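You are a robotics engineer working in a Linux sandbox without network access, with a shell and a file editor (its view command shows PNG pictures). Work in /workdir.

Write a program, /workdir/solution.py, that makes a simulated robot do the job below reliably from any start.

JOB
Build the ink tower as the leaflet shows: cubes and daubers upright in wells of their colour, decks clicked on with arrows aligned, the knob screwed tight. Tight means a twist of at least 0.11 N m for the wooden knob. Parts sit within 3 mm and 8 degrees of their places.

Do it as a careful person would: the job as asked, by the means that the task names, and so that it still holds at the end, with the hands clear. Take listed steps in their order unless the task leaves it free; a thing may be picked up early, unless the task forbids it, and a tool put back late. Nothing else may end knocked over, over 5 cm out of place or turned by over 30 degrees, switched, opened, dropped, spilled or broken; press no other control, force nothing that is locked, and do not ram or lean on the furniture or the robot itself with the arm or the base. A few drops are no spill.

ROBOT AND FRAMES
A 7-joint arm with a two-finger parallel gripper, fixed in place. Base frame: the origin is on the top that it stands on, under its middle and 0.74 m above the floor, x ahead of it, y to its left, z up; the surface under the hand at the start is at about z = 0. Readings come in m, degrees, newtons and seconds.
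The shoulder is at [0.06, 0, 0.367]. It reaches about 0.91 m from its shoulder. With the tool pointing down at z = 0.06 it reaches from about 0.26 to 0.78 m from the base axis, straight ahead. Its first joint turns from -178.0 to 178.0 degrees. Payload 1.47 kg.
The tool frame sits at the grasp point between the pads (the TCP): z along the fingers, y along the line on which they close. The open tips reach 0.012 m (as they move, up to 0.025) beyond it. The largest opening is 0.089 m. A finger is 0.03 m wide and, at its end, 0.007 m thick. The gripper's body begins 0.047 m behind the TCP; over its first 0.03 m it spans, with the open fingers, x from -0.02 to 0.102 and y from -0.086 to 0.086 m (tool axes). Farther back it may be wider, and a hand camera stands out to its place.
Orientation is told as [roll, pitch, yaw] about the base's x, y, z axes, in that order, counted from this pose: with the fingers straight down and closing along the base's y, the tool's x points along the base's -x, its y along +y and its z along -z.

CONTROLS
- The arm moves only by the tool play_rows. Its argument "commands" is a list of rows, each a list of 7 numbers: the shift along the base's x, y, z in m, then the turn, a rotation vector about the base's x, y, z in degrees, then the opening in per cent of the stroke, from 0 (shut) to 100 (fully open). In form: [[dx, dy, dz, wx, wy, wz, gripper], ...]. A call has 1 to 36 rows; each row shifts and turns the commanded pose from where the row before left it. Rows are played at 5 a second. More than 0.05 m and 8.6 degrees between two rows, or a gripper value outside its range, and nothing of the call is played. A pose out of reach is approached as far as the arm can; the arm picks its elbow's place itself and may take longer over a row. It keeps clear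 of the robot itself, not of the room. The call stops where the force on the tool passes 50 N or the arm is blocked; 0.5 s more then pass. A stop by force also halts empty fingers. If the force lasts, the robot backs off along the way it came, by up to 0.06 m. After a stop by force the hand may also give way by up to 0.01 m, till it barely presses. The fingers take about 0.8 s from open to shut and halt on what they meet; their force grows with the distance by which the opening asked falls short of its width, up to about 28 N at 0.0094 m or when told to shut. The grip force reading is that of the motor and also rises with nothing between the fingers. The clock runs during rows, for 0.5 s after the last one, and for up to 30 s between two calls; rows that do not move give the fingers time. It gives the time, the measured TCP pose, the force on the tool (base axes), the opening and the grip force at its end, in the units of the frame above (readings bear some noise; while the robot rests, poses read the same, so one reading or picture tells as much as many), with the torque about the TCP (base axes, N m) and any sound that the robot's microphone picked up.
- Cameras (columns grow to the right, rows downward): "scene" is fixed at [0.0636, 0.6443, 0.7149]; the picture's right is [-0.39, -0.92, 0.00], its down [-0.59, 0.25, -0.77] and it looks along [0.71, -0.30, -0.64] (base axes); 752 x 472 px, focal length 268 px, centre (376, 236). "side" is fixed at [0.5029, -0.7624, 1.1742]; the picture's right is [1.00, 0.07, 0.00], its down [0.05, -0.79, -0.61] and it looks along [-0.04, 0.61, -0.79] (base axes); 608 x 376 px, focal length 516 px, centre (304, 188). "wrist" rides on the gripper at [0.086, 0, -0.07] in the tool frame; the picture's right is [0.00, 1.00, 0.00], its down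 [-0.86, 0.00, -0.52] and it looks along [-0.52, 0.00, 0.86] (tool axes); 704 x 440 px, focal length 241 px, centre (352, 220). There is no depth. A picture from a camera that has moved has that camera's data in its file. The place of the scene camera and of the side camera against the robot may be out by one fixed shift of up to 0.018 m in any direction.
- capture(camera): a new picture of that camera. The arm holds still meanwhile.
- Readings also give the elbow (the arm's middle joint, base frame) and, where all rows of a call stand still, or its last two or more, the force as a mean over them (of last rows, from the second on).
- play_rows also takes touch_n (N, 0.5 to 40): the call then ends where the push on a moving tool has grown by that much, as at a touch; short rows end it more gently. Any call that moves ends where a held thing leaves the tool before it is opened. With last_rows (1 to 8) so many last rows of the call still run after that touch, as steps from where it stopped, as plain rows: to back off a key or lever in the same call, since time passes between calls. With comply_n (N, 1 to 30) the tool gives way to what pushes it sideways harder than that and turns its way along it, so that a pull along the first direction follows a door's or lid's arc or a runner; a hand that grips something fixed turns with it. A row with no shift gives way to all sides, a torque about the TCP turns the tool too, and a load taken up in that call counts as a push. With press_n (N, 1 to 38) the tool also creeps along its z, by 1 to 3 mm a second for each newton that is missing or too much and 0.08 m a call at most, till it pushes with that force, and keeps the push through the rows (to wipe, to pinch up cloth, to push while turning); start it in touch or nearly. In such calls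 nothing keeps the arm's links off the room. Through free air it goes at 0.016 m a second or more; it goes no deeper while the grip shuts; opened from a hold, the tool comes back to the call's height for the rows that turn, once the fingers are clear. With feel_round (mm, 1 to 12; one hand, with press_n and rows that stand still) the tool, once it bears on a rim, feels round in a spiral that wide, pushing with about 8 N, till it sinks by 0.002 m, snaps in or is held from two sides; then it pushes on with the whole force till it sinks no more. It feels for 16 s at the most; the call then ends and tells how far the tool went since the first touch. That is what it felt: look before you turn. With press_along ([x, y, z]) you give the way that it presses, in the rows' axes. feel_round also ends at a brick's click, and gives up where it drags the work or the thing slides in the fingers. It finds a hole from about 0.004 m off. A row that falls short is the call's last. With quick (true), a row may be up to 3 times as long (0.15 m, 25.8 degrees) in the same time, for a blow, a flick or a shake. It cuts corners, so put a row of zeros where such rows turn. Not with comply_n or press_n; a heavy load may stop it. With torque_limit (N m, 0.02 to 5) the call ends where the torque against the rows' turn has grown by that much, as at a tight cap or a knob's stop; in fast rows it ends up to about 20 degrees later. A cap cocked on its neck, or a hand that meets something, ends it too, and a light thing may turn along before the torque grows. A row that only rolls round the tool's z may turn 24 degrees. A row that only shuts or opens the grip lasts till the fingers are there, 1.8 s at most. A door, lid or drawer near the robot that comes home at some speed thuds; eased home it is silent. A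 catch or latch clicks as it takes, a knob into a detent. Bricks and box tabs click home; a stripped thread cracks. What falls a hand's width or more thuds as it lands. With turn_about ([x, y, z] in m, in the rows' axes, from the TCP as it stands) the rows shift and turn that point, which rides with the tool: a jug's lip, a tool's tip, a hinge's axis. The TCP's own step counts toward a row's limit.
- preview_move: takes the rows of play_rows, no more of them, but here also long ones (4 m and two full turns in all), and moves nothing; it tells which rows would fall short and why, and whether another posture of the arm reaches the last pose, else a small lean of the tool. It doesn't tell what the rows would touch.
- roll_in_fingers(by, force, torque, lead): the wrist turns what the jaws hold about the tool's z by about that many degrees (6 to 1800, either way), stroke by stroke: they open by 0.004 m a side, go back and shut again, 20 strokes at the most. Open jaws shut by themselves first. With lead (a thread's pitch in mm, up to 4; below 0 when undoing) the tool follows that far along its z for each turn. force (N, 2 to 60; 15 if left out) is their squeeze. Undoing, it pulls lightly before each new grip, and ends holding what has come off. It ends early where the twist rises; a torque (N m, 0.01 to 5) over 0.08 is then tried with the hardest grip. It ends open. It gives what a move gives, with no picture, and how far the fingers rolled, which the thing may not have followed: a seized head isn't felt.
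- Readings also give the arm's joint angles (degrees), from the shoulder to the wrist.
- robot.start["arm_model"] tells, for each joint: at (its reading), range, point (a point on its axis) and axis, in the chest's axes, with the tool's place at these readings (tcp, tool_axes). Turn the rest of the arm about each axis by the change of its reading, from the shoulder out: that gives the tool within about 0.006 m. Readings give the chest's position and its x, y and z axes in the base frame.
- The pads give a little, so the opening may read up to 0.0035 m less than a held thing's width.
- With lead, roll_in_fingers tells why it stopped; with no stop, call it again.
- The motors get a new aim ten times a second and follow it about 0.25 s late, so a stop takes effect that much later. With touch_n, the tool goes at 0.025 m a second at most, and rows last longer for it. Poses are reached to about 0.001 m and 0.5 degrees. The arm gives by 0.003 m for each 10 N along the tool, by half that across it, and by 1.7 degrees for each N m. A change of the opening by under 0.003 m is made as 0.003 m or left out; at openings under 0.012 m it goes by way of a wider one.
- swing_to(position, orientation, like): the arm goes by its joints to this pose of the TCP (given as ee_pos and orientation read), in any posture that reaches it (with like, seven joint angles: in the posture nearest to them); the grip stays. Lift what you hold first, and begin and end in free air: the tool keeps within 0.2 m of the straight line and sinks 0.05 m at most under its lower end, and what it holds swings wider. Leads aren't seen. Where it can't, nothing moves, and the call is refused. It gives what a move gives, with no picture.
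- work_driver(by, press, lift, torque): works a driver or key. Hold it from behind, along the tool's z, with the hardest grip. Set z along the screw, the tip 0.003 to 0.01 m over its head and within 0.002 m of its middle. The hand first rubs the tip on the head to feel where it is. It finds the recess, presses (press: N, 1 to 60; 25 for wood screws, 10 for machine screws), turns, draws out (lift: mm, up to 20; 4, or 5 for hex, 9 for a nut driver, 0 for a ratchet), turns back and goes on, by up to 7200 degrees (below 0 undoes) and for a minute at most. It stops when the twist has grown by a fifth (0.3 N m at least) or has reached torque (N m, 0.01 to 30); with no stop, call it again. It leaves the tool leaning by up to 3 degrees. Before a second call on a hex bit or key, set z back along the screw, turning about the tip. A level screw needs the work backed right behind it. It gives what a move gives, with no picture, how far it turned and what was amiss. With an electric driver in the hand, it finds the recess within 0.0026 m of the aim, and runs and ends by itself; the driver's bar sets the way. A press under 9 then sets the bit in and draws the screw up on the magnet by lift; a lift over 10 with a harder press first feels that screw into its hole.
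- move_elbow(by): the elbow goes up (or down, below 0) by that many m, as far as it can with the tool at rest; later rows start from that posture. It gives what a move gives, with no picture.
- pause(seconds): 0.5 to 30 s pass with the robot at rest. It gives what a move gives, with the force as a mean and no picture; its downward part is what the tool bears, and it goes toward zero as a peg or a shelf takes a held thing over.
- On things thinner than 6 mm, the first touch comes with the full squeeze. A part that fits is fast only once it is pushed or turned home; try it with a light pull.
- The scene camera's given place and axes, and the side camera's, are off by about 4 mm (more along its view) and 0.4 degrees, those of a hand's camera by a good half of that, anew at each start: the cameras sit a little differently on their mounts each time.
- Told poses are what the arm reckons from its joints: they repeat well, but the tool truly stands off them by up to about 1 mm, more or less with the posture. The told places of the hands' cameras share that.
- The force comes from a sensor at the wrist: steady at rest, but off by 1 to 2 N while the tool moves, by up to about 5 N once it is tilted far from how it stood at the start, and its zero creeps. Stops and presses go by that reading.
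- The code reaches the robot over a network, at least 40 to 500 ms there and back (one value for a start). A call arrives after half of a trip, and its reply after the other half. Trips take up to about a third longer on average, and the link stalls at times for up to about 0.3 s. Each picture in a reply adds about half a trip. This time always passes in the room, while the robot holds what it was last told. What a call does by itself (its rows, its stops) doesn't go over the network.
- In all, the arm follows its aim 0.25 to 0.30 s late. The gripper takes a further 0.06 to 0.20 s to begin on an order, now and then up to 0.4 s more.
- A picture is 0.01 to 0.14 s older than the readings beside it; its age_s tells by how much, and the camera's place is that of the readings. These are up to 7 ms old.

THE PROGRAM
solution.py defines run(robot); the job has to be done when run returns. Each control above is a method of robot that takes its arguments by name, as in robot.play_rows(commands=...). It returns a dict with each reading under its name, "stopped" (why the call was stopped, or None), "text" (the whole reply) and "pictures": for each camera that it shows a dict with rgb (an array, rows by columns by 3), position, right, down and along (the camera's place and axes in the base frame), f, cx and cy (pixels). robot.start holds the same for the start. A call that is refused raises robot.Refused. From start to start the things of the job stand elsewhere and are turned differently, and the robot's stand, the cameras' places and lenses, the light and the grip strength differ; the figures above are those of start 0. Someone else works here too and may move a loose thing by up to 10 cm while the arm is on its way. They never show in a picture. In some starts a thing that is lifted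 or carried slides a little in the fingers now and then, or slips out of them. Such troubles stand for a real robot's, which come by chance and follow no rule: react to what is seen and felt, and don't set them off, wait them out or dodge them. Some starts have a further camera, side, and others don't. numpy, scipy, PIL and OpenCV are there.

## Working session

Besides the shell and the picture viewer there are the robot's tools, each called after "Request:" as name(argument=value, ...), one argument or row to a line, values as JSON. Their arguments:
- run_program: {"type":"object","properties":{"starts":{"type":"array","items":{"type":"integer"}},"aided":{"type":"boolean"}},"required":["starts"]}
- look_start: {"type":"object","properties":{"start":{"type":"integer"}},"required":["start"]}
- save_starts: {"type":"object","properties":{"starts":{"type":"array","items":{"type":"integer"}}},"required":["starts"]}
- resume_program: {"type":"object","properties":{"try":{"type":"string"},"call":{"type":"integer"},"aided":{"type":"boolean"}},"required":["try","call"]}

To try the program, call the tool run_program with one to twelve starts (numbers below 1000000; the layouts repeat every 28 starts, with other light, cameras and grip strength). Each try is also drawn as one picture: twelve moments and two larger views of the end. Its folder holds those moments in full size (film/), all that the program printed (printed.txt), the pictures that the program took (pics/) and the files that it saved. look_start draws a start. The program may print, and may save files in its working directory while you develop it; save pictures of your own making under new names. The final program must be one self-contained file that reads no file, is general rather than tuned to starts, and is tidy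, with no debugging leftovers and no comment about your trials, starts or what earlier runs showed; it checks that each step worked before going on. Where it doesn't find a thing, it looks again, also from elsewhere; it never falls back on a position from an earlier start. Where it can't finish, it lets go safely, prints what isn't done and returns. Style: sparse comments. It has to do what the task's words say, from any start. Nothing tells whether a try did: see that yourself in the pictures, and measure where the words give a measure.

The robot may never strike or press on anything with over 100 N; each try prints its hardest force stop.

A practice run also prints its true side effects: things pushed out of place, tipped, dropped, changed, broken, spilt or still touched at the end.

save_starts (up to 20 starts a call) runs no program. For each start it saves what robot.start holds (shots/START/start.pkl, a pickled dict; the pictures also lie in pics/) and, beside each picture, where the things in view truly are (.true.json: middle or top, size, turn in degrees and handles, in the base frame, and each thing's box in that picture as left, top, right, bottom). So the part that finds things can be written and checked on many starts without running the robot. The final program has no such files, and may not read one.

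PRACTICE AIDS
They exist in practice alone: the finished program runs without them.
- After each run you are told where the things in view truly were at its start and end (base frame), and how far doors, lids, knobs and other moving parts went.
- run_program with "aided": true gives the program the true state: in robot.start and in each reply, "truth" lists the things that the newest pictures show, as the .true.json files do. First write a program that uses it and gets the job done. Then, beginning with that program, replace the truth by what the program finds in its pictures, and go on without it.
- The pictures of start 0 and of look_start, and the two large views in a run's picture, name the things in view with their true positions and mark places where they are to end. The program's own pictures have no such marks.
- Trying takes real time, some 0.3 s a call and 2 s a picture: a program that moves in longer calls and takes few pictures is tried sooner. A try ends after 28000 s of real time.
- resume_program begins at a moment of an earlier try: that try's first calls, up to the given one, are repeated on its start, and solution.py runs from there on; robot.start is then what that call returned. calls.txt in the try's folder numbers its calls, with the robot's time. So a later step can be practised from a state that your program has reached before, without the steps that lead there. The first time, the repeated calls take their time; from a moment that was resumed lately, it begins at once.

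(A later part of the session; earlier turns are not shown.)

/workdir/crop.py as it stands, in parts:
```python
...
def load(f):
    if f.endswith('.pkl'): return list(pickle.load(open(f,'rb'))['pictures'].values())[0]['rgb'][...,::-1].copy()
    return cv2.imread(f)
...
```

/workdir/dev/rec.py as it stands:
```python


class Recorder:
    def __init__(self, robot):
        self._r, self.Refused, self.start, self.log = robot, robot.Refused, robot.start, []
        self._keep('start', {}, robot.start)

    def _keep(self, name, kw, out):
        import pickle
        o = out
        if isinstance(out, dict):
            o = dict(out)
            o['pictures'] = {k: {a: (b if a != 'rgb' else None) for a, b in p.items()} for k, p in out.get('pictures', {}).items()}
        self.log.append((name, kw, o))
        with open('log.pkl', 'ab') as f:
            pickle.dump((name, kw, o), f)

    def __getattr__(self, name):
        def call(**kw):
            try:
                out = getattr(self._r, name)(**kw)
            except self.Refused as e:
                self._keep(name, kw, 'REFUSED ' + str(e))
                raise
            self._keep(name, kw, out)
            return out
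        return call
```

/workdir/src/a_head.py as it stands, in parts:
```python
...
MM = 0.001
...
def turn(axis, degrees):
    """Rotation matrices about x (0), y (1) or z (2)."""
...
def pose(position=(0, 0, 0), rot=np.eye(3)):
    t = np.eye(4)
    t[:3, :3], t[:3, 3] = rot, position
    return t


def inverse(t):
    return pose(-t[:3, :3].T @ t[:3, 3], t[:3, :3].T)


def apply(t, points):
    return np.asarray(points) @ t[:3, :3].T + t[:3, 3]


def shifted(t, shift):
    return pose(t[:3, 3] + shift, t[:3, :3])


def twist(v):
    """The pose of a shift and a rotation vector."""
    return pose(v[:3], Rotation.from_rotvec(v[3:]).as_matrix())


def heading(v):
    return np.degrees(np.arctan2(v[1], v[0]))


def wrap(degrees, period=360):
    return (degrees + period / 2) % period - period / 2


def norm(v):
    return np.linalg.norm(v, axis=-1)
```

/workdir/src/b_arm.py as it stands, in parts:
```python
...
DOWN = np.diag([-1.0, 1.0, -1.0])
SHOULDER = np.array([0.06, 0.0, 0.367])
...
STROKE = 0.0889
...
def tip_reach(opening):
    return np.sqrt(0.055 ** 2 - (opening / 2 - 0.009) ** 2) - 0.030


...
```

```bash
cd /workdir
cat > src/c_models.py <<'E'
# ---------------------------------------------------------------- models of the parts

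COLOURS = {
    'pink': (222, 130, 170), 'orange': (232, 148, 72), 'red': (208, 52, 48),
    'purple': (116, 50, 142), 'yellow': (222, 204, 58), 'green': (88, 165, 62),
    'teal': (36, 150, 148), 'blue': (52, 96, 190), 'wood': (220, 170, 108),
    'white': (216, 215, 212), 'grey': (150, 150, 150), 'black': (44, 42, 40),
    'table': (215, 195, 145)}
INKS = list(COLOURS)[:8]
CORNERS = np.array([(-1, -1), (1, -1), (1, 1), (-1, 1)])
WELL_PITCH = 0.0286


def rectangle(half_x, half_y=None, centre=(0, 0)):
    return CORNERS * (half_x, half_y or half_x) + np.array(centre)


def rounded(half, radius):
    a = np.radians(np.arange(4)[:, None] * 90 + (180, 225, 270))
    return (CORNERS[:, None] * (half - radius) + radius * np.stack([np.cos(a), np.sin(a)], -1)).reshape(-1, 2)


def circle(radius, centre=(0, 0), sides=20):
    a = np.arange(sides) * 2 * np.pi / sides
    return radius * (1 + 3.3 / sides ** 2) * np.c_[np.cos(a), np.sin(a)] + centre


class Solid:
    """A convex slab between two heights, perhaps tapered or with a hole; given in mm."""

    def __init__(self, outline, z0, z1, colour, hole=None, taper=1.0, pale=0.0, sharp=True):
        self.name = colour
        self.colour = np.multiply(COLOURS[colour], 1 - pale) + 255 * pale
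        self.walls, points, tangents = [], [], []
        for ring in [outline] + ([] if hole is None else [hole]):
            low = np.c_[ring, np.full(len(ring), z0)] * MM
            high = np.c_[ring * taper, np.full(len(ring), z1)] * MM
            normals = np.cross(np.roll(low, -1, 0) - low, high - low)
            normals /= norm(normals)[:, None]
            self.walls.append(np.c_[normals, (normals * low).sum(1)])
            lines = [(high, np.roll(high, -1, 0))]
            if z1 - z0 > 0.5:
                lines += [(low, np.roll(low, -1, 0)), (low, high)]
            for a, b in (pair for starts, ends in lines for pair in zip(starts, ends)):
                count = max(1, int(norm(b - a) / 0.002))
                points.append(a + (b - a) * ((np.arange(count) + 0.5) / count)[:, None])
                tangents.append(np.tile((b - a) / norm(b - a), (count, 1)))
        self.walls[0] = np.vstack([self.walls[0], (0, 0, 1, z1 * MM), (0, 0, -1, -z0 * MM)])
        points, tangents = np.vstack(points), np.vstack(tangents)
        self.low, self.high = points.min(0), points.max(0)
        self.edges = np.c_[points, tangents][:len(points) if sharp else 0]

    def cast(self, origin, rays):
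        """Where rays enter (inf if they miss), and the normals there."""
        spans = []
        for planes in self.walls:
            slope = rays @ planes[:, :3].T
            t = (planes[:, 3] - planes[:, :3] @ origin) / np.where(slope == 0, 1e-12, slope)
            spans.append((np.where(slope < 0, t, -np.inf), np.where(slope < 0, np.inf, t)))
        enter, leave = spans[0][0].max(1), spans[0][1].min(1)
        normal = self.walls[0][spans[0][0].argmax(1), :3]
        if len(spans) > 1:
            wall = spans[1][1].min(1)
            hollow = (spans[1][0].max(1) < enter) & (enter < wall)
            enter = np.where(hollow, wall, enter)
            normal[hollow] = -self.walls[1][spans[1][1].argmin(1)[hollow], :3]
        return np.where((enter < leave) & (enter > 0), enter, np.inf), normal


class Model:
    def __init__(self, solids, inks=()):
        self.solids, self.inks = solids, inks
        self.edges = np.vstack([s.edges for s in solids])
        self.low = np.min([s.low for s in solids], 0)
        self.high = np.max([s.high for s in solids], 0)
        self.centre, self.radius = (self.low + self.high) / 2, norm(self.high - self.low) / 2


def cube_model(ink):
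    return Model([Solid(rounded(16, 3), 0, 11, 'black'), Solid(rounded(16, 3), 11, 18.5, ink),
                  Solid(rounded(16, 3), 18.5, 20.8, 'black'),
                  Solid(rectangle(14.8), 20.8, 20.9, ink, sharp=False),
                  Solid(rectangle(13.7), 20.9, 20.95, 'white', sharp=False),
                  Solid(circle(13), 20.95, 21, ink, pale=0.1)], [ink])


def dauber_model(ink):
    return Model([Solid(circle(9), 0, 30.5, ink), Solid(circle(7.8), 30.5, 36, ink, pale=0.2),
                  Solid(circle(7.8), 36, 40, ink, taper=0.6, pale=0.2)], [ink])


def knob_model():
    return Model([Solid(circle(8.7), 0, 11, 'wood'), Solid(circle(9.5), 11, 14, 'wood', taper=15 / 9.5),
                  Solid(circle(15), 14, 25, 'wood'), Solid(circle(15), 25, 29, 'wood', taper=0.67)], ['wood'])


def deck_model(inks, floor, post, top, round_wells=False):
    solids = [Solid(rounded(50, 4), floor - 4, floor, 'white'),
              Solid(np.array([(0, -49.3), (7.4, -33.5), (-7.4, -33.5)]), floor, floor + 0.2, 'black'),
              Solid(rectangle(8.7), floor, post, 'white')]
    if floor > 4:
        solids.append(Solid(rounded(60, 8), 0, floor - 4, 'grey', sharp=False))
    solids.append(Solid(circle(4), post, top, 'grey') if round_wells else Solid(rectangle(5, 3.5), post, top, 'white'))
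    for ink, at in zip(inks, CORNERS * WELL_PITCH / MM):
        if round_wells:
            solids.append(Solid(circle(13, at), floor, floor + 9, ink, hole=circle(9.5, at)))
        else:
            solids.append(Solid(rectangle(19.3, None, at), floor, floor + 6, ink, hole=rectangle(16.6, None, at)))
    return Model(solids, inks)


def hand_model(opening):
    """What the gripper hides from its camera, in the tool frame."""
    tip, half = tip_reach(opening) / MM, opening / MM / 2
    solids = [Solid(rectangle(26, 70), -120, -41, 'black')]
    for s in (-1, 1):
        solids += [Solid(rectangle(17.5, 6.5, (0, s * (half + 6.5))), tip - 45, tip + 2, 'black'),
                   Solid(rectangle(20, 24, (0, s * (half + 25))), tip - 80, tip - 33, 'black')]
    return Model(solids)


E
cat > src/d_vision.py <<'E'
# ---------------------------------------------------------------- pictures

def features(rgb):
    """Two colour contrasts and a little of the brightness."""
    r, g, b = np.moveaxis(np.asarray(rgb, np.float32), -1, 0)
    total = r + g + b + 90
    return np.stack([1.6 * (r - g) / total, (r + g - 2 * b) / (2 * total), 0.14 * np.log(total)], -1)


def hue_of(rgb):
    r, g, b = np.moveaxis(np.asarray(rgb, float), -1, 0)
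    return np.degrees(np.arctan2(3 ** 0.5 * (g - b), 2 * r - g - b))


def blur(image, sigma):
    return cv2.GaussianBlur(image, (0, 0), sigma)


def sample(image, pixels):
    at = (pixels - 0.5).astype(np.float32)
    return cv2.remap(image, at[..., 0], at[..., 1], cv2.INTER_LINEAR, borderMode=cv2.BORDER_REPLICATE)


class View:
    """A picture with its camera's pose, its lighting, and what the robot hides in it."""

    def __init__(self, picture, correction=np.eye(4), tool=None, opening=STROKE):
        axes = np.c_[picture['right'], picture['down'], picture['along']]
        self.told = pose(picture['position'], Rotation.from_matrix(axes).as_matrix())
        self.camera = self.told @ correction
        self.f, self.centre = picture['f'], np.array([picture['cx'], picture['cy']])
        self.rgb = picture['rgb'].astype(np.float32)
        self.size = np.array(self.rgb.shape[1::-1])
        self.tool = tool
        self.hand = [] if tool is None else [(hand_model(opening), tool)]
        self.measure_light()

    def measure_light(self):
        """The table top is the reference for colour and brightness."""
        small = cv2.resize(self.rgb, tuple(self.size // 4), interpolation=cv2.INTER_AREA)
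        pixels = np.stack(np.meshgrid(*(np.arange(n) * 4 + 2.0 for n in self.size // 4)), -1)
        near = norm(self.ground(pixels)[..., :2] - (0.2, 0)) < 0.8
        value, hue = small.max(-1), hue_of(small)
        vivid = 1 - small.min(-1) / (value + 1)
        tan = near & (hue > 22) & (hue < 68) & (vivid > 0.13) & (vivid < 0.52) & (value > 80)
        if tan.sum() < 100:
            tan = value >= np.median(value)
        unclipped = tan & (value < 250)
        typical = np.median(small[unclipped if unclipped.sum() > 200 else tan], 0)
        balance = typical / COLOURS['table']
        self.balance = balance / balance.mean()
        off = norm((features(small) - features(typical))[..., :2])
        self.bare = tan & (off < np.where(value < 250, 0.035, 0.07))
        weight = self.bare.astype(np.float32)[..., None] + 1e-9
        local = blur(small * weight, 5) + 0.02 * blur(small * weight, 20) + 1e-4 * typical
        local /= (blur(weight, 5) + 0.02 * blur(weight, 20) + 1e-4)[..., None]
        self.table = cv2.resize(local.astype(np.float32), tuple(self.size))
        self.contrast = features(self.rgb) - features(self.table)
        hidden = self.cast([], pixels.reshape(-1, 2))[2].reshape(value.shape) == 'hand'
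        self.free = cv2.resize((~hidden).astype(np.float32), tuple(self.size))

    def lit(self, colours, pixel):
        """How model colours should look near a pixel."""
        table = sample(self.table, np.reshape(pixel, (1, 1, 2)))[0, 0]
        gain = self.balance * table[2] / self.balance[2] / COLOURS['table'][2]
        return np.minimum(np.asarray(colours) * gain, 255), table

    def project(self, points):
        c = apply(inverse(self.camera), points)
        return c[..., :2] / np.maximum(c[..., 2:], 1e-3) * self.f + self.centre, c[..., 2]

    def rays(self, pixels):
        flat = (pixels - self.centre) / self.f
        return flat @ self.camera[:3, :2].T + self.camera[:3, 2]

    def ground(self, pixels, height=0.0):
        rays = self.rays(pixels)
        return self.camera[:3, 3] + rays * (height - self.camera[2, 3]) / np.minimum(rays[..., 2:], -1e-3)

    def inside(self, pixels, margin=0):
        return ((pixels > margin) & (pixels < self.size - margin)).all(-1)

    def cast(self, bodies, pixels):
        """Depth, colour, colour name and body number of what lies at these pixels."""
        rays = self.rays(pixels)
        unit = rays / norm(rays)[:, None]
        depth, colour = np.full(len(rays), np.inf), np.tile(np.float32(COLOURS['table']), (len(rays), 1))
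        name, owner = np.full(len(rays), 'table', 'U6'), np.full(len(rays), -1)
        for k, (model, t) in enumerate(bodies + self.hand):
            towards = apply(t, model.centre) - self.camera[:3, 3]
            near = np.flatnonzero(towards @ towards - (unit @ towards) ** 2 < model.radius ** 2)
            if not len(near):
                continue
            origin, local = apply(inverse(t), self.camera[:3, 3]), rays[near] @ t[:3, :3]
            for solid in model.solids:
                enter, normal = solid.cast(origin, local)
                first = enter < depth[near]
                i = near[first]
                depth[i], owner[i], name[i] = enter[first], k, solid.name if k < len(bodies) else 'hand'
                colour[i] = solid.colour * (0.7 + 0.3 * normal[first] @ t[2, :3])[:, None]
        return depth, colour, name, owner

    def sees(self, model, t):
        """The share of a body's corners that lie in the open part of the picture."""
        box = np.where(np.indices((2, 2, 2)).reshape(3, -1).T, model.high, model.low)
        pixels, depth = self.project(apply(t, box))
        return np.mean((depth > 0.03) * self.inside(pixels) * sample(self.free, pixels[None])[0])

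    def seeds(self, model, allowed, count):
        """Places where the picture shows the model's colours."""
        grid = np.stack(np.meshgrid(*(np.arange(n) * 2 + 1.0 for n in self.size // 2)), -1)
        points = self.ground(grid, min(model.centre[2], 0.015) + 0.003)
        rgb = cv2.resize(self.rgb, tuple(self.size // 2), interpolation=cv2.INTER_AREA) / self.balance
        hue, vivid = hue_of(rgb), (rgb.max(-1) - rgb.min(-1)) / (rgb.max(-1) + 30)
        differs = np.minimum(norm(sample(self.contrast, grid)[..., :2]) / 0.08, 1) ** 2
        scale = model.radius * self.f / max(self.camera[2, 3], 0.1) / 2
        level = sample(self.free, grid) * allowed(points)
        for ink in model.inks:
            width = 9 if ink in ('wood', 'orange', 'yellow') else 20
            like = np.exp(-(wrap(hue - hue_of(COLOURS[ink])) / width) ** 2) * np.minimum(vivid / 0.3, 1) * differs
            level *= blur(like.astype(np.float32), max(0.8, scale * (0.4 if len(model.inks) > 1 else 0.2))) ** (1 / len(model.inks))
        span = 2 * int(max(2, scale * 0.4)) + 1
        peaks = (level >= cv2.dilate(level, np.ones((span, span)))) & (level > (0.003 if len(model.inks) > 1 else 0.08))
        return points[peaks][np.argsort(-level[peaks])[:count]]

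    def match(self, model, poses, reach=0.0, others=()):
        """The best of these poses, each slid over the picture by up to reach, with its score."""
        middle, depth = self.project(apply(poses[0], model.centre))
        if depth < 0.03 or not self.inside(middle, -20):
            return None, poses[0]
        size = model.radius * self.f / depth * norm(self.rays(middle)) ** 0.7
        step = max(1.0, size / (26 if len(model.inks) > 1 else 14))
        half, slide = int(size / step * 1.1) + 2, int(np.ceil(reach * self.f / depth / step))
        offsets = np.arange(-half - slide, half + slide + 1) * step
        grid = middle + np.stack(np.meshgrid(offsets, offsets), -1)
        inner = grid[slide:slide + 2 * half + 1, slide:slide + 2 * half + 1]
        valid = self.inside(grid) * np.float32(self.cast(list(others), grid.reshape(-1, 2))[0] > depth - model.radius * 0.5).reshape(grid.shape[:2])
        soft = 1.3 if len(poses) > 1 and len(model.inks) > 1 else 0.8
        seen = blur(sample(blur(self.contrast, 0.4 * step), grid) * valid[..., None], soft * 0.8)
        best = None, poses[0]
        for t in poses:
            _, colour, _, owner = self.cast([(model, t)] + list(others), inner.reshape(-1, 2))
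            mine = (owner == 0).reshape(inner.shape[:2])
            colour, table = self.lit(colour, middle)
            drawn = blur(np.float32((features(colour) - features(table)).reshape(*mine.shape, 3) * mine[..., None]), soft)
            area = cv2.dilate(np.float32(mine), np.ones((5, 5))) * np.float32(owner <= 0).reshape(mine.shape)
            energy = (drawn ** 2).sum(-1) * area
            shown = cv2.matchTemplate(valid, energy, cv2.TM_CCORR)
            both = cv2.matchTemplate(seen, drawn * area[..., None], cv2.TM_CCORR)
            score = 2 * both / (shown + cv2.matchTemplate((seen ** 2).sum(-1), area, cv2.TM_CCORR) + 1e-6)
            score[shown <= 0.4 * energy.sum()] = -1
            row, col = np.unravel_index(score.argmax(), score.shape)
            if score[row, col] > (-1 if best[0] is None else best[0]):
                centre = apply(t, model.centre)
                moved = self.ground(middle + step * np.array([col - slide, row - slide]), centre[2])
                best = float(score[row, col]), shifted(t, moved - centre if slide else 0)
        return best

    def ink_at(self, model, t, others=()):
        """Which of the inks a one-coloured part shows."""
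        middle, depth = self.project(apply(t, model.centre))
        offsets = np.linspace(-1, 1, 31) * model.radius * self.f / depth
        grid = (middle + np.stack(np.meshgrid(offsets, offsets), -1)).reshape(-1, 2)
        _, _, name, owner = self.cast([(model, t)] + list(others), grid)
        grid = grid[(owner == 0) & (name == model.inks[0]) & self.inside(grid)]
        if len(grid) < 5:
            return None
        hue = hue_of(sample(self.rgb, grid[None])[0].mean(0) / self.balance)
        return min(INKS, key=lambda ink: abs(wrap(hue - hue_of(COLOURS[ink]))))

    def outline(self, model, t, others):
        """Edge points of a model that should show, their normals and colour steps."""
        points = apply(t, model.edges[:, :3])
        pixels, depth = self.project(points)
        along = self.project(points + 1e-4 * model.edges[:, 3:] @ t[:3, :3].T)[0] - pixels
        normal = along[:, ::-1] * (-1, 1) / (norm(along)[:, None] + 1e-9)
        bodies = [(model, t)] + list(others)
        i = np.flatnonzero(self.inside(pixels, 5) & (depth > 0.02))
        i = i[self.cast(bodies, pixels[i])[0] > depth[i] - 0.0007]
        sides = [self.cast(bodies, pixels[i] + s * normal[i]) for s in (-1.2, -0.15, 0.15, 1.2)]
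        step = sides[3][1] - sides[0][1]
        keep = (sides[1][2] != sides[2][2]) & (sides[0][2] == sides[1][2]) & (sides[2][2] == sides[3][2])
        keep &= (sides[0][2] != 'hand') & (sides[3][2] != 'hand') & (norm(step) > 25)
        return model.edges[i[keep], :3], normal[i[keep]], step[keep]

    def find_edges(self, points, normal, step, reach):
        """The pixels near these points where the picture makes such a step, and which were found."""
        pixels = self.project(points)[0]
        offsets = np.arange(-reach - 1, reach + 1.01, 0.25)
        profile = sample(self.rgb, pixels[:, None] + normal[:, None] * offsets[:, None]) / self.balance
        wanted = step - 0.7 * step.mean(1, keepdims=True)
        level = np.einsum('nsc,nc->ns', profile, wanted) / (step * wanted).sum(1, keepdims=True)
        rise = level[:, 6:] - level[:, :-6]
        k = rise[:, 1:-1].argmax(1) + 1
        before, peak, after = (rise[np.arange(len(k)), k + d] for d in (-1, 0, 1))
        found = (peak >= before) & (peak >= after) & (peak > 0.2)
        shift = offsets[3:-3][k] + 0.125 * (before - after) / np.minimum(before - 2 * peak + after, -1e-6)
        return pixels + normal * (shift * found)[:, None], found

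    def residuals(self, points, normal, target):
        """Pixel errors across the edges, and their gradients with the points."""
        pixels, depth = self.project(points)
        slope = np.c_[normal * self.f, -(normal * (pixels - self.centre)).sum(1)] / depth[:, None]
        return ((target - pixels) * normal).sum(1), slope @ self.camera[:3, :3].T

    def fit(self, model, guess, spread, others=(), axes=np.eye(3), reaches=(4, 3, 2, 1.5)):
        """Refine a pose; spread is its freedom in mm and degrees along and about the axes."""
        spread = np.maximum(np.r_[np.multiply(spread[:3], MM), np.radians(spread[3:])], 1e-7)
        pivot = pose(apply(guess, model.centre), axes)
        t, v, share = guess, np.zeros(6), 0.0
        for reach in reaches:
            local, normal, step = self.outline(model, t, others)
            if len(local) < 10:
                return t, 0.0
            target, found = self.find_edges(apply(t, local), normal, step, reach)
            for _ in range(4):
                points = apply(t, local)
                error, slope = self.residuals(points, normal, target)
                jac = np.c_[slope @ axes, np.cross(points - apply(t, model.centre), slope) @ axes]
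                weight = found / (1 + (error / (0.3 * reach)) ** 2)
                v += np.linalg.solve(jac.T * weight @ jac + np.diag(spread ** -2.0),
                                     jac.T @ (weight * error) - v / spread ** 2)
                t = pivot @ twist(v) @ inverse(pivot) @ guess
            share = np.mean(found & (abs(error) < 0.9))
        return t, share


def calibrate(views, model, t):
    """The hand camera's offset from its told pose, from several views of the tower base."""
    offset, drift = np.zeros(6), np.zeros((len(views), 3))
    spread = np.r_[[0.003] * 3, np.radians([0.4] * 3), 1, 1, 1, [0.0002] * drift.size]
    for reach in (5, 4, 3, 2, 1.5, 1.5):
        rows, errors = [], []
        for k, view in enumerate(views):
            view.camera = shifted(view.told @ twist(offset), drift[k])
            local, normal, step = view.outline(model, t, [])
            if len(local) < 10:
                continue
            points = apply(t, local)
            target, found = view.find_edges(points, normal, step, reach)
            error, slope = view.residuals(points, normal, target)
            axes, eye = view.camera[:3, :3], view.camera[:3, 3]
            jac = np.zeros((len(points), len(spread)))
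            jac[:, :9] = np.c_[-slope @ axes, -np.cross(points - eye, slope) @ axes,
                               slope[:, :2], np.cross(points - t[:3, 3], slope)[:, 2]]
            jac[:, 9 + 3 * k:12 + 3 * k] = -slope
            weight = found / np.sqrt(1 + (error / (0.4 * reach)) ** 2)
            rows.append(jac * weight[:, None])
            errors.append(error * weight)
        rows.append(np.diag(1 / spread))
        errors.append(-np.r_[offset, 0, 0, 0, drift.ravel()] / spread)
        v = np.linalg.lstsq(np.vstack(rows), np.concatenate(errors), rcond=None)[0]
        offset, drift = offset + v[:6], drift + v[9:].reshape(-1, 3)
        t = pose(t[:3, 3] + (v[6], v[7], 0), turn(2, np.degrees(v[8])) @ t[:3, :3])
    return twist(offset), t


E
cat > dev/dl.py <<'E'
import sys,pickle,glob,json,time,os,re
sys.path.insert(0,'/workdir')
import numpy as np,cv2
np.set_printoptions(precision=2,suppress=True,linewidth=170)
def core(g):
    src=''.join(open(f).read() for f in sorted(glob.glob('/workdir/src/*.py')))
    open('/tmp/core_%d.py'%os.getpid(),'w').write(src); exec(compile(src,'/tmp/core_%d.py'%os.getpid(),'exec'),g)
def readlog(d):
    out=[]
    with open(d+'/log.pkl','rb') as f:
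        while True:
            try: out.append(pickle.load(f))
            except EOFError: break
    files={}
    for f in sorted(glob.glob(d+'/pics/*.png')): files.setdefault(f[:-4].split('_')[-1],[]).append(f)
    for n,kw,o in out:
        if isinstance(o,dict):
            for k,p in o['pictures'].items():
                p['file']=files[k].pop(0) if files.get(k) else None
    return out
def pic(p):
    return p if p['rgb'] is not None else dict(p,rgb=cv2.imread(p['file'])[...,::-1])
def truth(s):
    th={}
    for f in glob.glob(f'/workdir/shots/{s%28}/pics/*.true.json')+glob.glob(f'/workdir/shots/{s%28+28}/pics/*.true.json'):
        for t in json.load(open(f))['things']: th[t['name'].replace('sealed ','')]=t
    return th
def draw(view,model,t,others=(),half=80,S=480,col=(255,0,255)):
    c=view.project(t[:3,:3]@model.centre+t[:3,3])[0]; k=S/(2*half)
    im=cv2.warpAffine(view.rgb[...,::-1].astype('u1'),np.array([[k,0,(half-c[0]+.5)*k-.5],[0,k,(half-c[1]+.5)*k-.5]]),(S,S),flags=cv2.INTER_CUBIC)
    l,n,s=view.outline(model,t,others); u=(view.project(l@t[:3,:3].T+t[:3,3])[0]-c+half)*k
    for a in u.astype(int): cv2.circle(im,(int(a[0]),int(a[1])),1,col,-1)
    return im
def sheet(t,nc,out='/workdir/m.png'):
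    t=list(t)
    while len(t)%nc: t.append(t[0]*0)
    cv2.imwrite(out,np.vstack([np.hstack(t[i:i+nc]) for i in range(0,len(t),nc)]))
E
cat > dev/v1.py <<'E'
from dl import *; core(globals())
base=deck_model(['pink','orange','red','purple'],14,50,59)
def toolof(o): return pose(o['ee_pos'],Rotation.from_euler('xyz',o['orientation'],degrees=True).as_matrix()@DOWN)
M={'tower base':base,'cube deck':deck_model(['yellow','green','teal','blue'],4,40,49),'dauber deck':deck_model(['pink','red','green','blue'],4,56,66,True),'wooden knob':knob_model()}
for i in INKS: M[i+' cube']=cube_model(i)
for i in ('pink','red','green','blue'): M[i+' dauber']=dauber_model(i)
def tp(t): return pose((*t['centre'][:2],0),turn(2,t['yaw']))
if __name__=='__main__':
  ims=[]
  for s in (0,10):
    L=readlog(f'../runs/005_start{s}'); T=truth(s); V=[]; t0=time.time()
    for n,kw,o in L:
        if 'ee_pos' in o: last=o
        if n=='capture': V.append(View(pic(o['pictures']['wrist']),tool=toolof(last)))
    print(time.time()-t0); t0=time.time()
    for sub in (V[5:],V[6:],V[4:],V[5:8]):
        C,t=calibrate(sub,base,tp(T['tower base']))
        print(s,C[:3,3]*1000,Rotation.from_matrix(C[:3,:3]).as_rotvec(degrees=True),t[:3,3]*1000,heading(t[:3,0]),T['tower base']['centre'],time.time()-t0)
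    C,t=calibrate(V[5:],base,tp(T['tower base']))
    for v in V: v.camera=v.told@C
    for n,m in M.items():
        out=[]
        for v in V[4:]:
            g=tp(T[n])
            if v.sees(m,g)<.9 or norm(v.camera[:3,3]-g[:3,3])>.3: continue
            t,sh=v.fit(m,g,(9,9,9,0,0,20)); out.append('%s %.1f (%.2f)'%((t[:3,3]-g[:3,3])*1000,wrap(heading(t[:3,0])-T[n]['yaw']),sh))
            if len(out)==1 and s==10 or n=='tower base' and len(out)==2: ims.append(draw(v,m,t,half=m.radius*1500,S=400))
        if out: print(n,' | '.join(out))
  sheet(ims,4)
E
cd dev; python3 v1.py
```

```text
0.9188218116760254
0 [-0.15  0.66  1.72] [ 0.09 -0.07 -0.04] [359.42 -48.59   0.  ] -72.3592488193183 [0.36, -0.048, 0.03] 0.987725019454956
0 [-0.36  0.54  1.72] [0.05 0.01 0.02] [359.32 -48.64   0.  ] -72.390440520809 [0.36, -0.048, 0.03] 1.72330904006958
0 [0.03 0.55 1.78] [ 0.06 -0.12 -0.08] [359.42 -48.56   0.  ] -72.33952382686697 [0.36, -0.048, 0.03] 2.9264698028564453
0 [-0.07  0.53  1.73] [ 0.08 -0.09 -0.05] [359.47 -48.52   0.  ] -72.3696175887248 [0.36, -0.048, 0.03] 3.649233341217041
tower base [-0.45 -0.46  0.21] -0.3 (0.68) | [-0.41 -0.67  1.06] -0.4 (0.94)
yellow cube [ 0.64  1.67 -3.81] -0.7 (0.83)
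green cube [-2.83 -2.02 -3.02] -0.4 (0.92) | [-0.9  -0.58 -2.79] 0.1 (0.96)
blue cube [ 0.36 -1.35 -3.34] -1.4 (0.67)
0.7951557636260986
10 [-0.4  -0.59 -2.43] [ 0.04 -0.03 -0.01] [287.27   4.69   0.  ] -23.79935184353697 [0.286, 0.004, 0.03] 1.0383033752441406
10 [-0.32 -0.26 -2.63] [ 0.17 -0.07 -0.04] [287.49   4.62   0.  ] -23.79447429171911 [0.286, 0.004, 0.03] 1.787287950515747
10 [-0.16 -0.67 -2.35] [ 0.02 -0.09 -0.06] [287.28   4.71   0.  ] -23.758995850112946 [0.286, 0.004, 0.03] 3.2003490924835205
10 [-0.6  -0.19 -2.35] [ 0.12 -0.    0.01] [287.13   4.69   0.  ] -23.803444904302566 [0.286, 0.004, 0.03] 3.9141428470611572
tower base [0.76 1.   0.82] 0.2 (0.70) | [1.28 0.66 0.75] 0.3 (0.84)
teal cube [ 2.09 -0.73 -2.5 ] -0.3 (0.70)
blue cube [ 1.09 -2.67 -3.4 ] -0.3 (0.80) | [ 3.28  0.01 -3.81] -0.1 (0.77)
```

View /workdir/m.png

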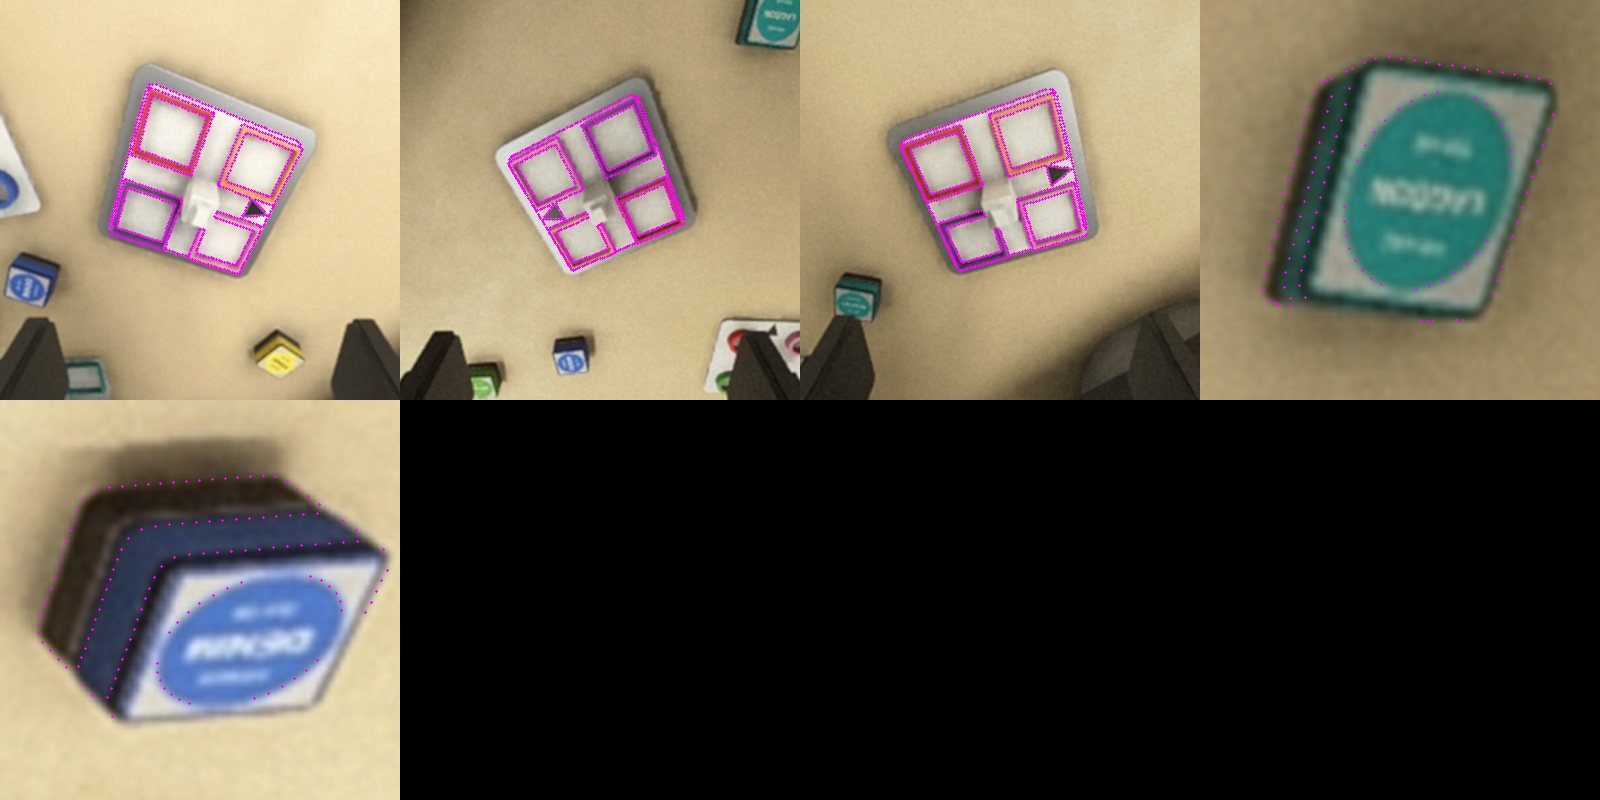

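```bash
cd /workdir/dev; cat > v2.py <<'E'
from v1 import *
def yaws(n): return np.arange(0,360,15) if len(M[n].inks)>1 else np.arange(0,90,15) if 'cube' in n else [0]
allowed=lambda p:(norm(p[...,:2]-SHOULDER[:2])<1.0)
def cands(v,n):
    m=M[n]; out=[]; deck=len(m.inks)>1
    for p in v.seeds(m,allowed,3 if deck else 6):
        s,t=v.match(m,[pose((p[0],p[1],0),turn(2,y)) for y in yaws(n)],.03 if deck else .015)
        if s is None or s<.2: continue
        if deck: s,t=v.match(m,[t@pose(rot=turn(2,y)) for y in (-5,0,5)],.005); 
        t,sh=v.fit(m,t,(5,5,0,0,0,8 if len(yaws(n))>1 else 0),reaches=(2,1.5))
        s,t=v.match(m,[t])
        if s is None: continue
        if not deck and 'knob' not in n and v.ink_at(m,t)!=m.inks[0]: continue
        out.append((s,sh,t))
    return sorted(out,key=lambda a:-a[0])
if __name__=='__main__':
  res=[]
  for s in map(int,sys.argv[2:]):
    d=pickle.load(open(f'../shots/{s}/start.pkl','rb')); T=truth(s); t0=time.time()
    for cam in sys.argv[1].split(','):
        v=View(d['pictures'][cam],tool=toolof(d) if cam=='wrist' else None); line=[]
        for n in M:
            c=cands(v,n); g=tp(T[n]) if n in T else pose(); tol=.012 if cam=='wrist' else .035
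            good=[a for a in c if norm(a[2][:3,3]-g[:3,3])<tol]; bad=[a for a in c if norm(a[2][:3,3]-g[:3,3])>=tol]
            vis=v.sees(M[n],g)>.9
            res.append((s,cam,n,vis,good[0][0] if good else -1,good[0][1] if good else -1,bad[0][0] if bad else -1,bad[0][1] if bad else -1,bad[0][2][:2,3] if bad else None))
    print(s,round(time.time()-t0),end='; ',flush=True)
  print()
  for cam in sys.argv[1].split(','):
   for n in M:
    R=[r for r in res if r[1]==cam and r[2]==n]; g=np.array([r[4] for r in R if r[3]]); b=np.array([r[6] for r in R])
    print(cam,n.ljust(13),'n',len(g),'miss',[r[0] for r in R if r[3] and r[4]<0],'good',np.percentile(g[g>0],[0,20,50]) if (g>0).any() else '','share',np.percentile([r[5] for r in R if r[3] and r[4]>0] or [0],[0,50]),'bad',np.sort(b)[-3:],'wins',[r[0] for r in R if r[3] and r[6]>r[4]>0])
E
export OMP_NUM_THREADS=1 OPENBLAS_NUM_THREADS=1; python3 v2.py wrist $(seq 0 15)
```

```text
0 9; 1 11; 2 12; 3 10; 4 10; 5 12; 6 11; 7 11; 8 10; 9 11; 10 8; 11 11; 12 11; 13 12; 14 10; 15 11; 
wrist tower base    n 8 miss [] good [0.78 0.8  0.84] share [0.47 0.7 ] bad [0.52 0.53 0.58] wins []
wrist cube deck     n 8 miss [] good [0.8  0.83 0.86] share [0.66 0.82] bad [0.57 0.6  0.61] wins []
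wrist dauber deck   n 11 miss [] good [0.85 0.87 0.88] share [0.55 0.78] bad [0.64 0.65 0.72] wins []
wrist wooden knob   n 11 miss [] good [0.82 0.84 0.86] share [0.19 0.48] bad [0.77 0.81 0.82] wins []
wrist pink cube     n 11 miss [1, 3, 4, 6, 7, 8, 9, 11, 13, 14, 15] good  share [0. 0.] bad [0.7  0.91 0.91] wins []
wrist orange cube   n 11 miss [9] good [0.75 0.78 0.8 ] share [0.69 0.93] bad [0.72 0.77 0.81] wins []
wrist red cube      n 9 miss [] good [0.91 0.93 0.94] share [0.83 0.97] bad [0.74 0.76 0.86] wins []
wrist purple cube   n 9 miss [1, 14] good [0.9  0.91 0.92] share [0.68 0.81] bad [-1.   -1.    0.71] wins []
wrist yellow cube   n 10 miss [] good [0.73 0.76 0.81] share [0.65 0.9 ] bad [0.36 0.4  0.4 ] wins []
wrist green cube    n 9 miss [9] good [0.89 0.9  0.92] share [0.68 0.73] bad [0.73 0.76 0.93] wins []
wrist teal cube     n 10 miss [] good [0.96 0.96 0.97] share [0.44 0.86] bad [0.6  0.71 0.77] wins []
wrist blue cube     n 9 miss [] good [0.9  0.91 0.94] share [0.61 0.69] bad [0.76 0.77 0.78] wins []
wrist pink dauber   n 13 miss [0, 1, 4, 5, 6, 8, 9, 10, 11, 12, 13, 14, 15] good  share [0. 0.] bad [0.67 0.81 0.81] wins []
wrist red dauber    n 10 miss [6] good [0.92 0.92 0.94] share [0.6  0.94] bad [0.83 0.85 0.88] wins []
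wrist green dauber  n 11 miss [3, 8, 10, 12] good [0.78 0.81 0.84] share [0.15 0.82] bad [0.84 0.84 0.84] wins []
wrist blue dauber   n 9 miss [] good [0.79 0.82 0.87] share [0.44 0.72] bad [0.84 0.85 0.86] wins []
```

```bash
cd /workdir; ls; ls src dev runs; wc -l src/*.py dev/*.py
```

```text
crop.py
dev
dump.py
exlib.py
kin0.py
lay.png
lay.py
m.png
m1.png
mont.py
mp.py
pics
runs
shots
solution.py
src
start0
dev:
dl.py
geo.py
rec.py
rect.py
rect2.py
t1.py
v1.py
v2.py

runs:
003_start2
004_start2
005_start0
005_start10

src:
a_head.py
b_arm.py
c_models.py
d_vision.py
   66 src/a_head.py
  109 src/b_arm.py
  121 src/c_models.py
  257 src/d_vision.py
   37 dev/dl.py
  101 dev/geo.py
   27 dev/rec.py
   13 dev/rect.py
   31 dev/rect2.py
   32 dev/t1.py
   29 dev/v1.py
   32 dev/v2.py
  855 total
```

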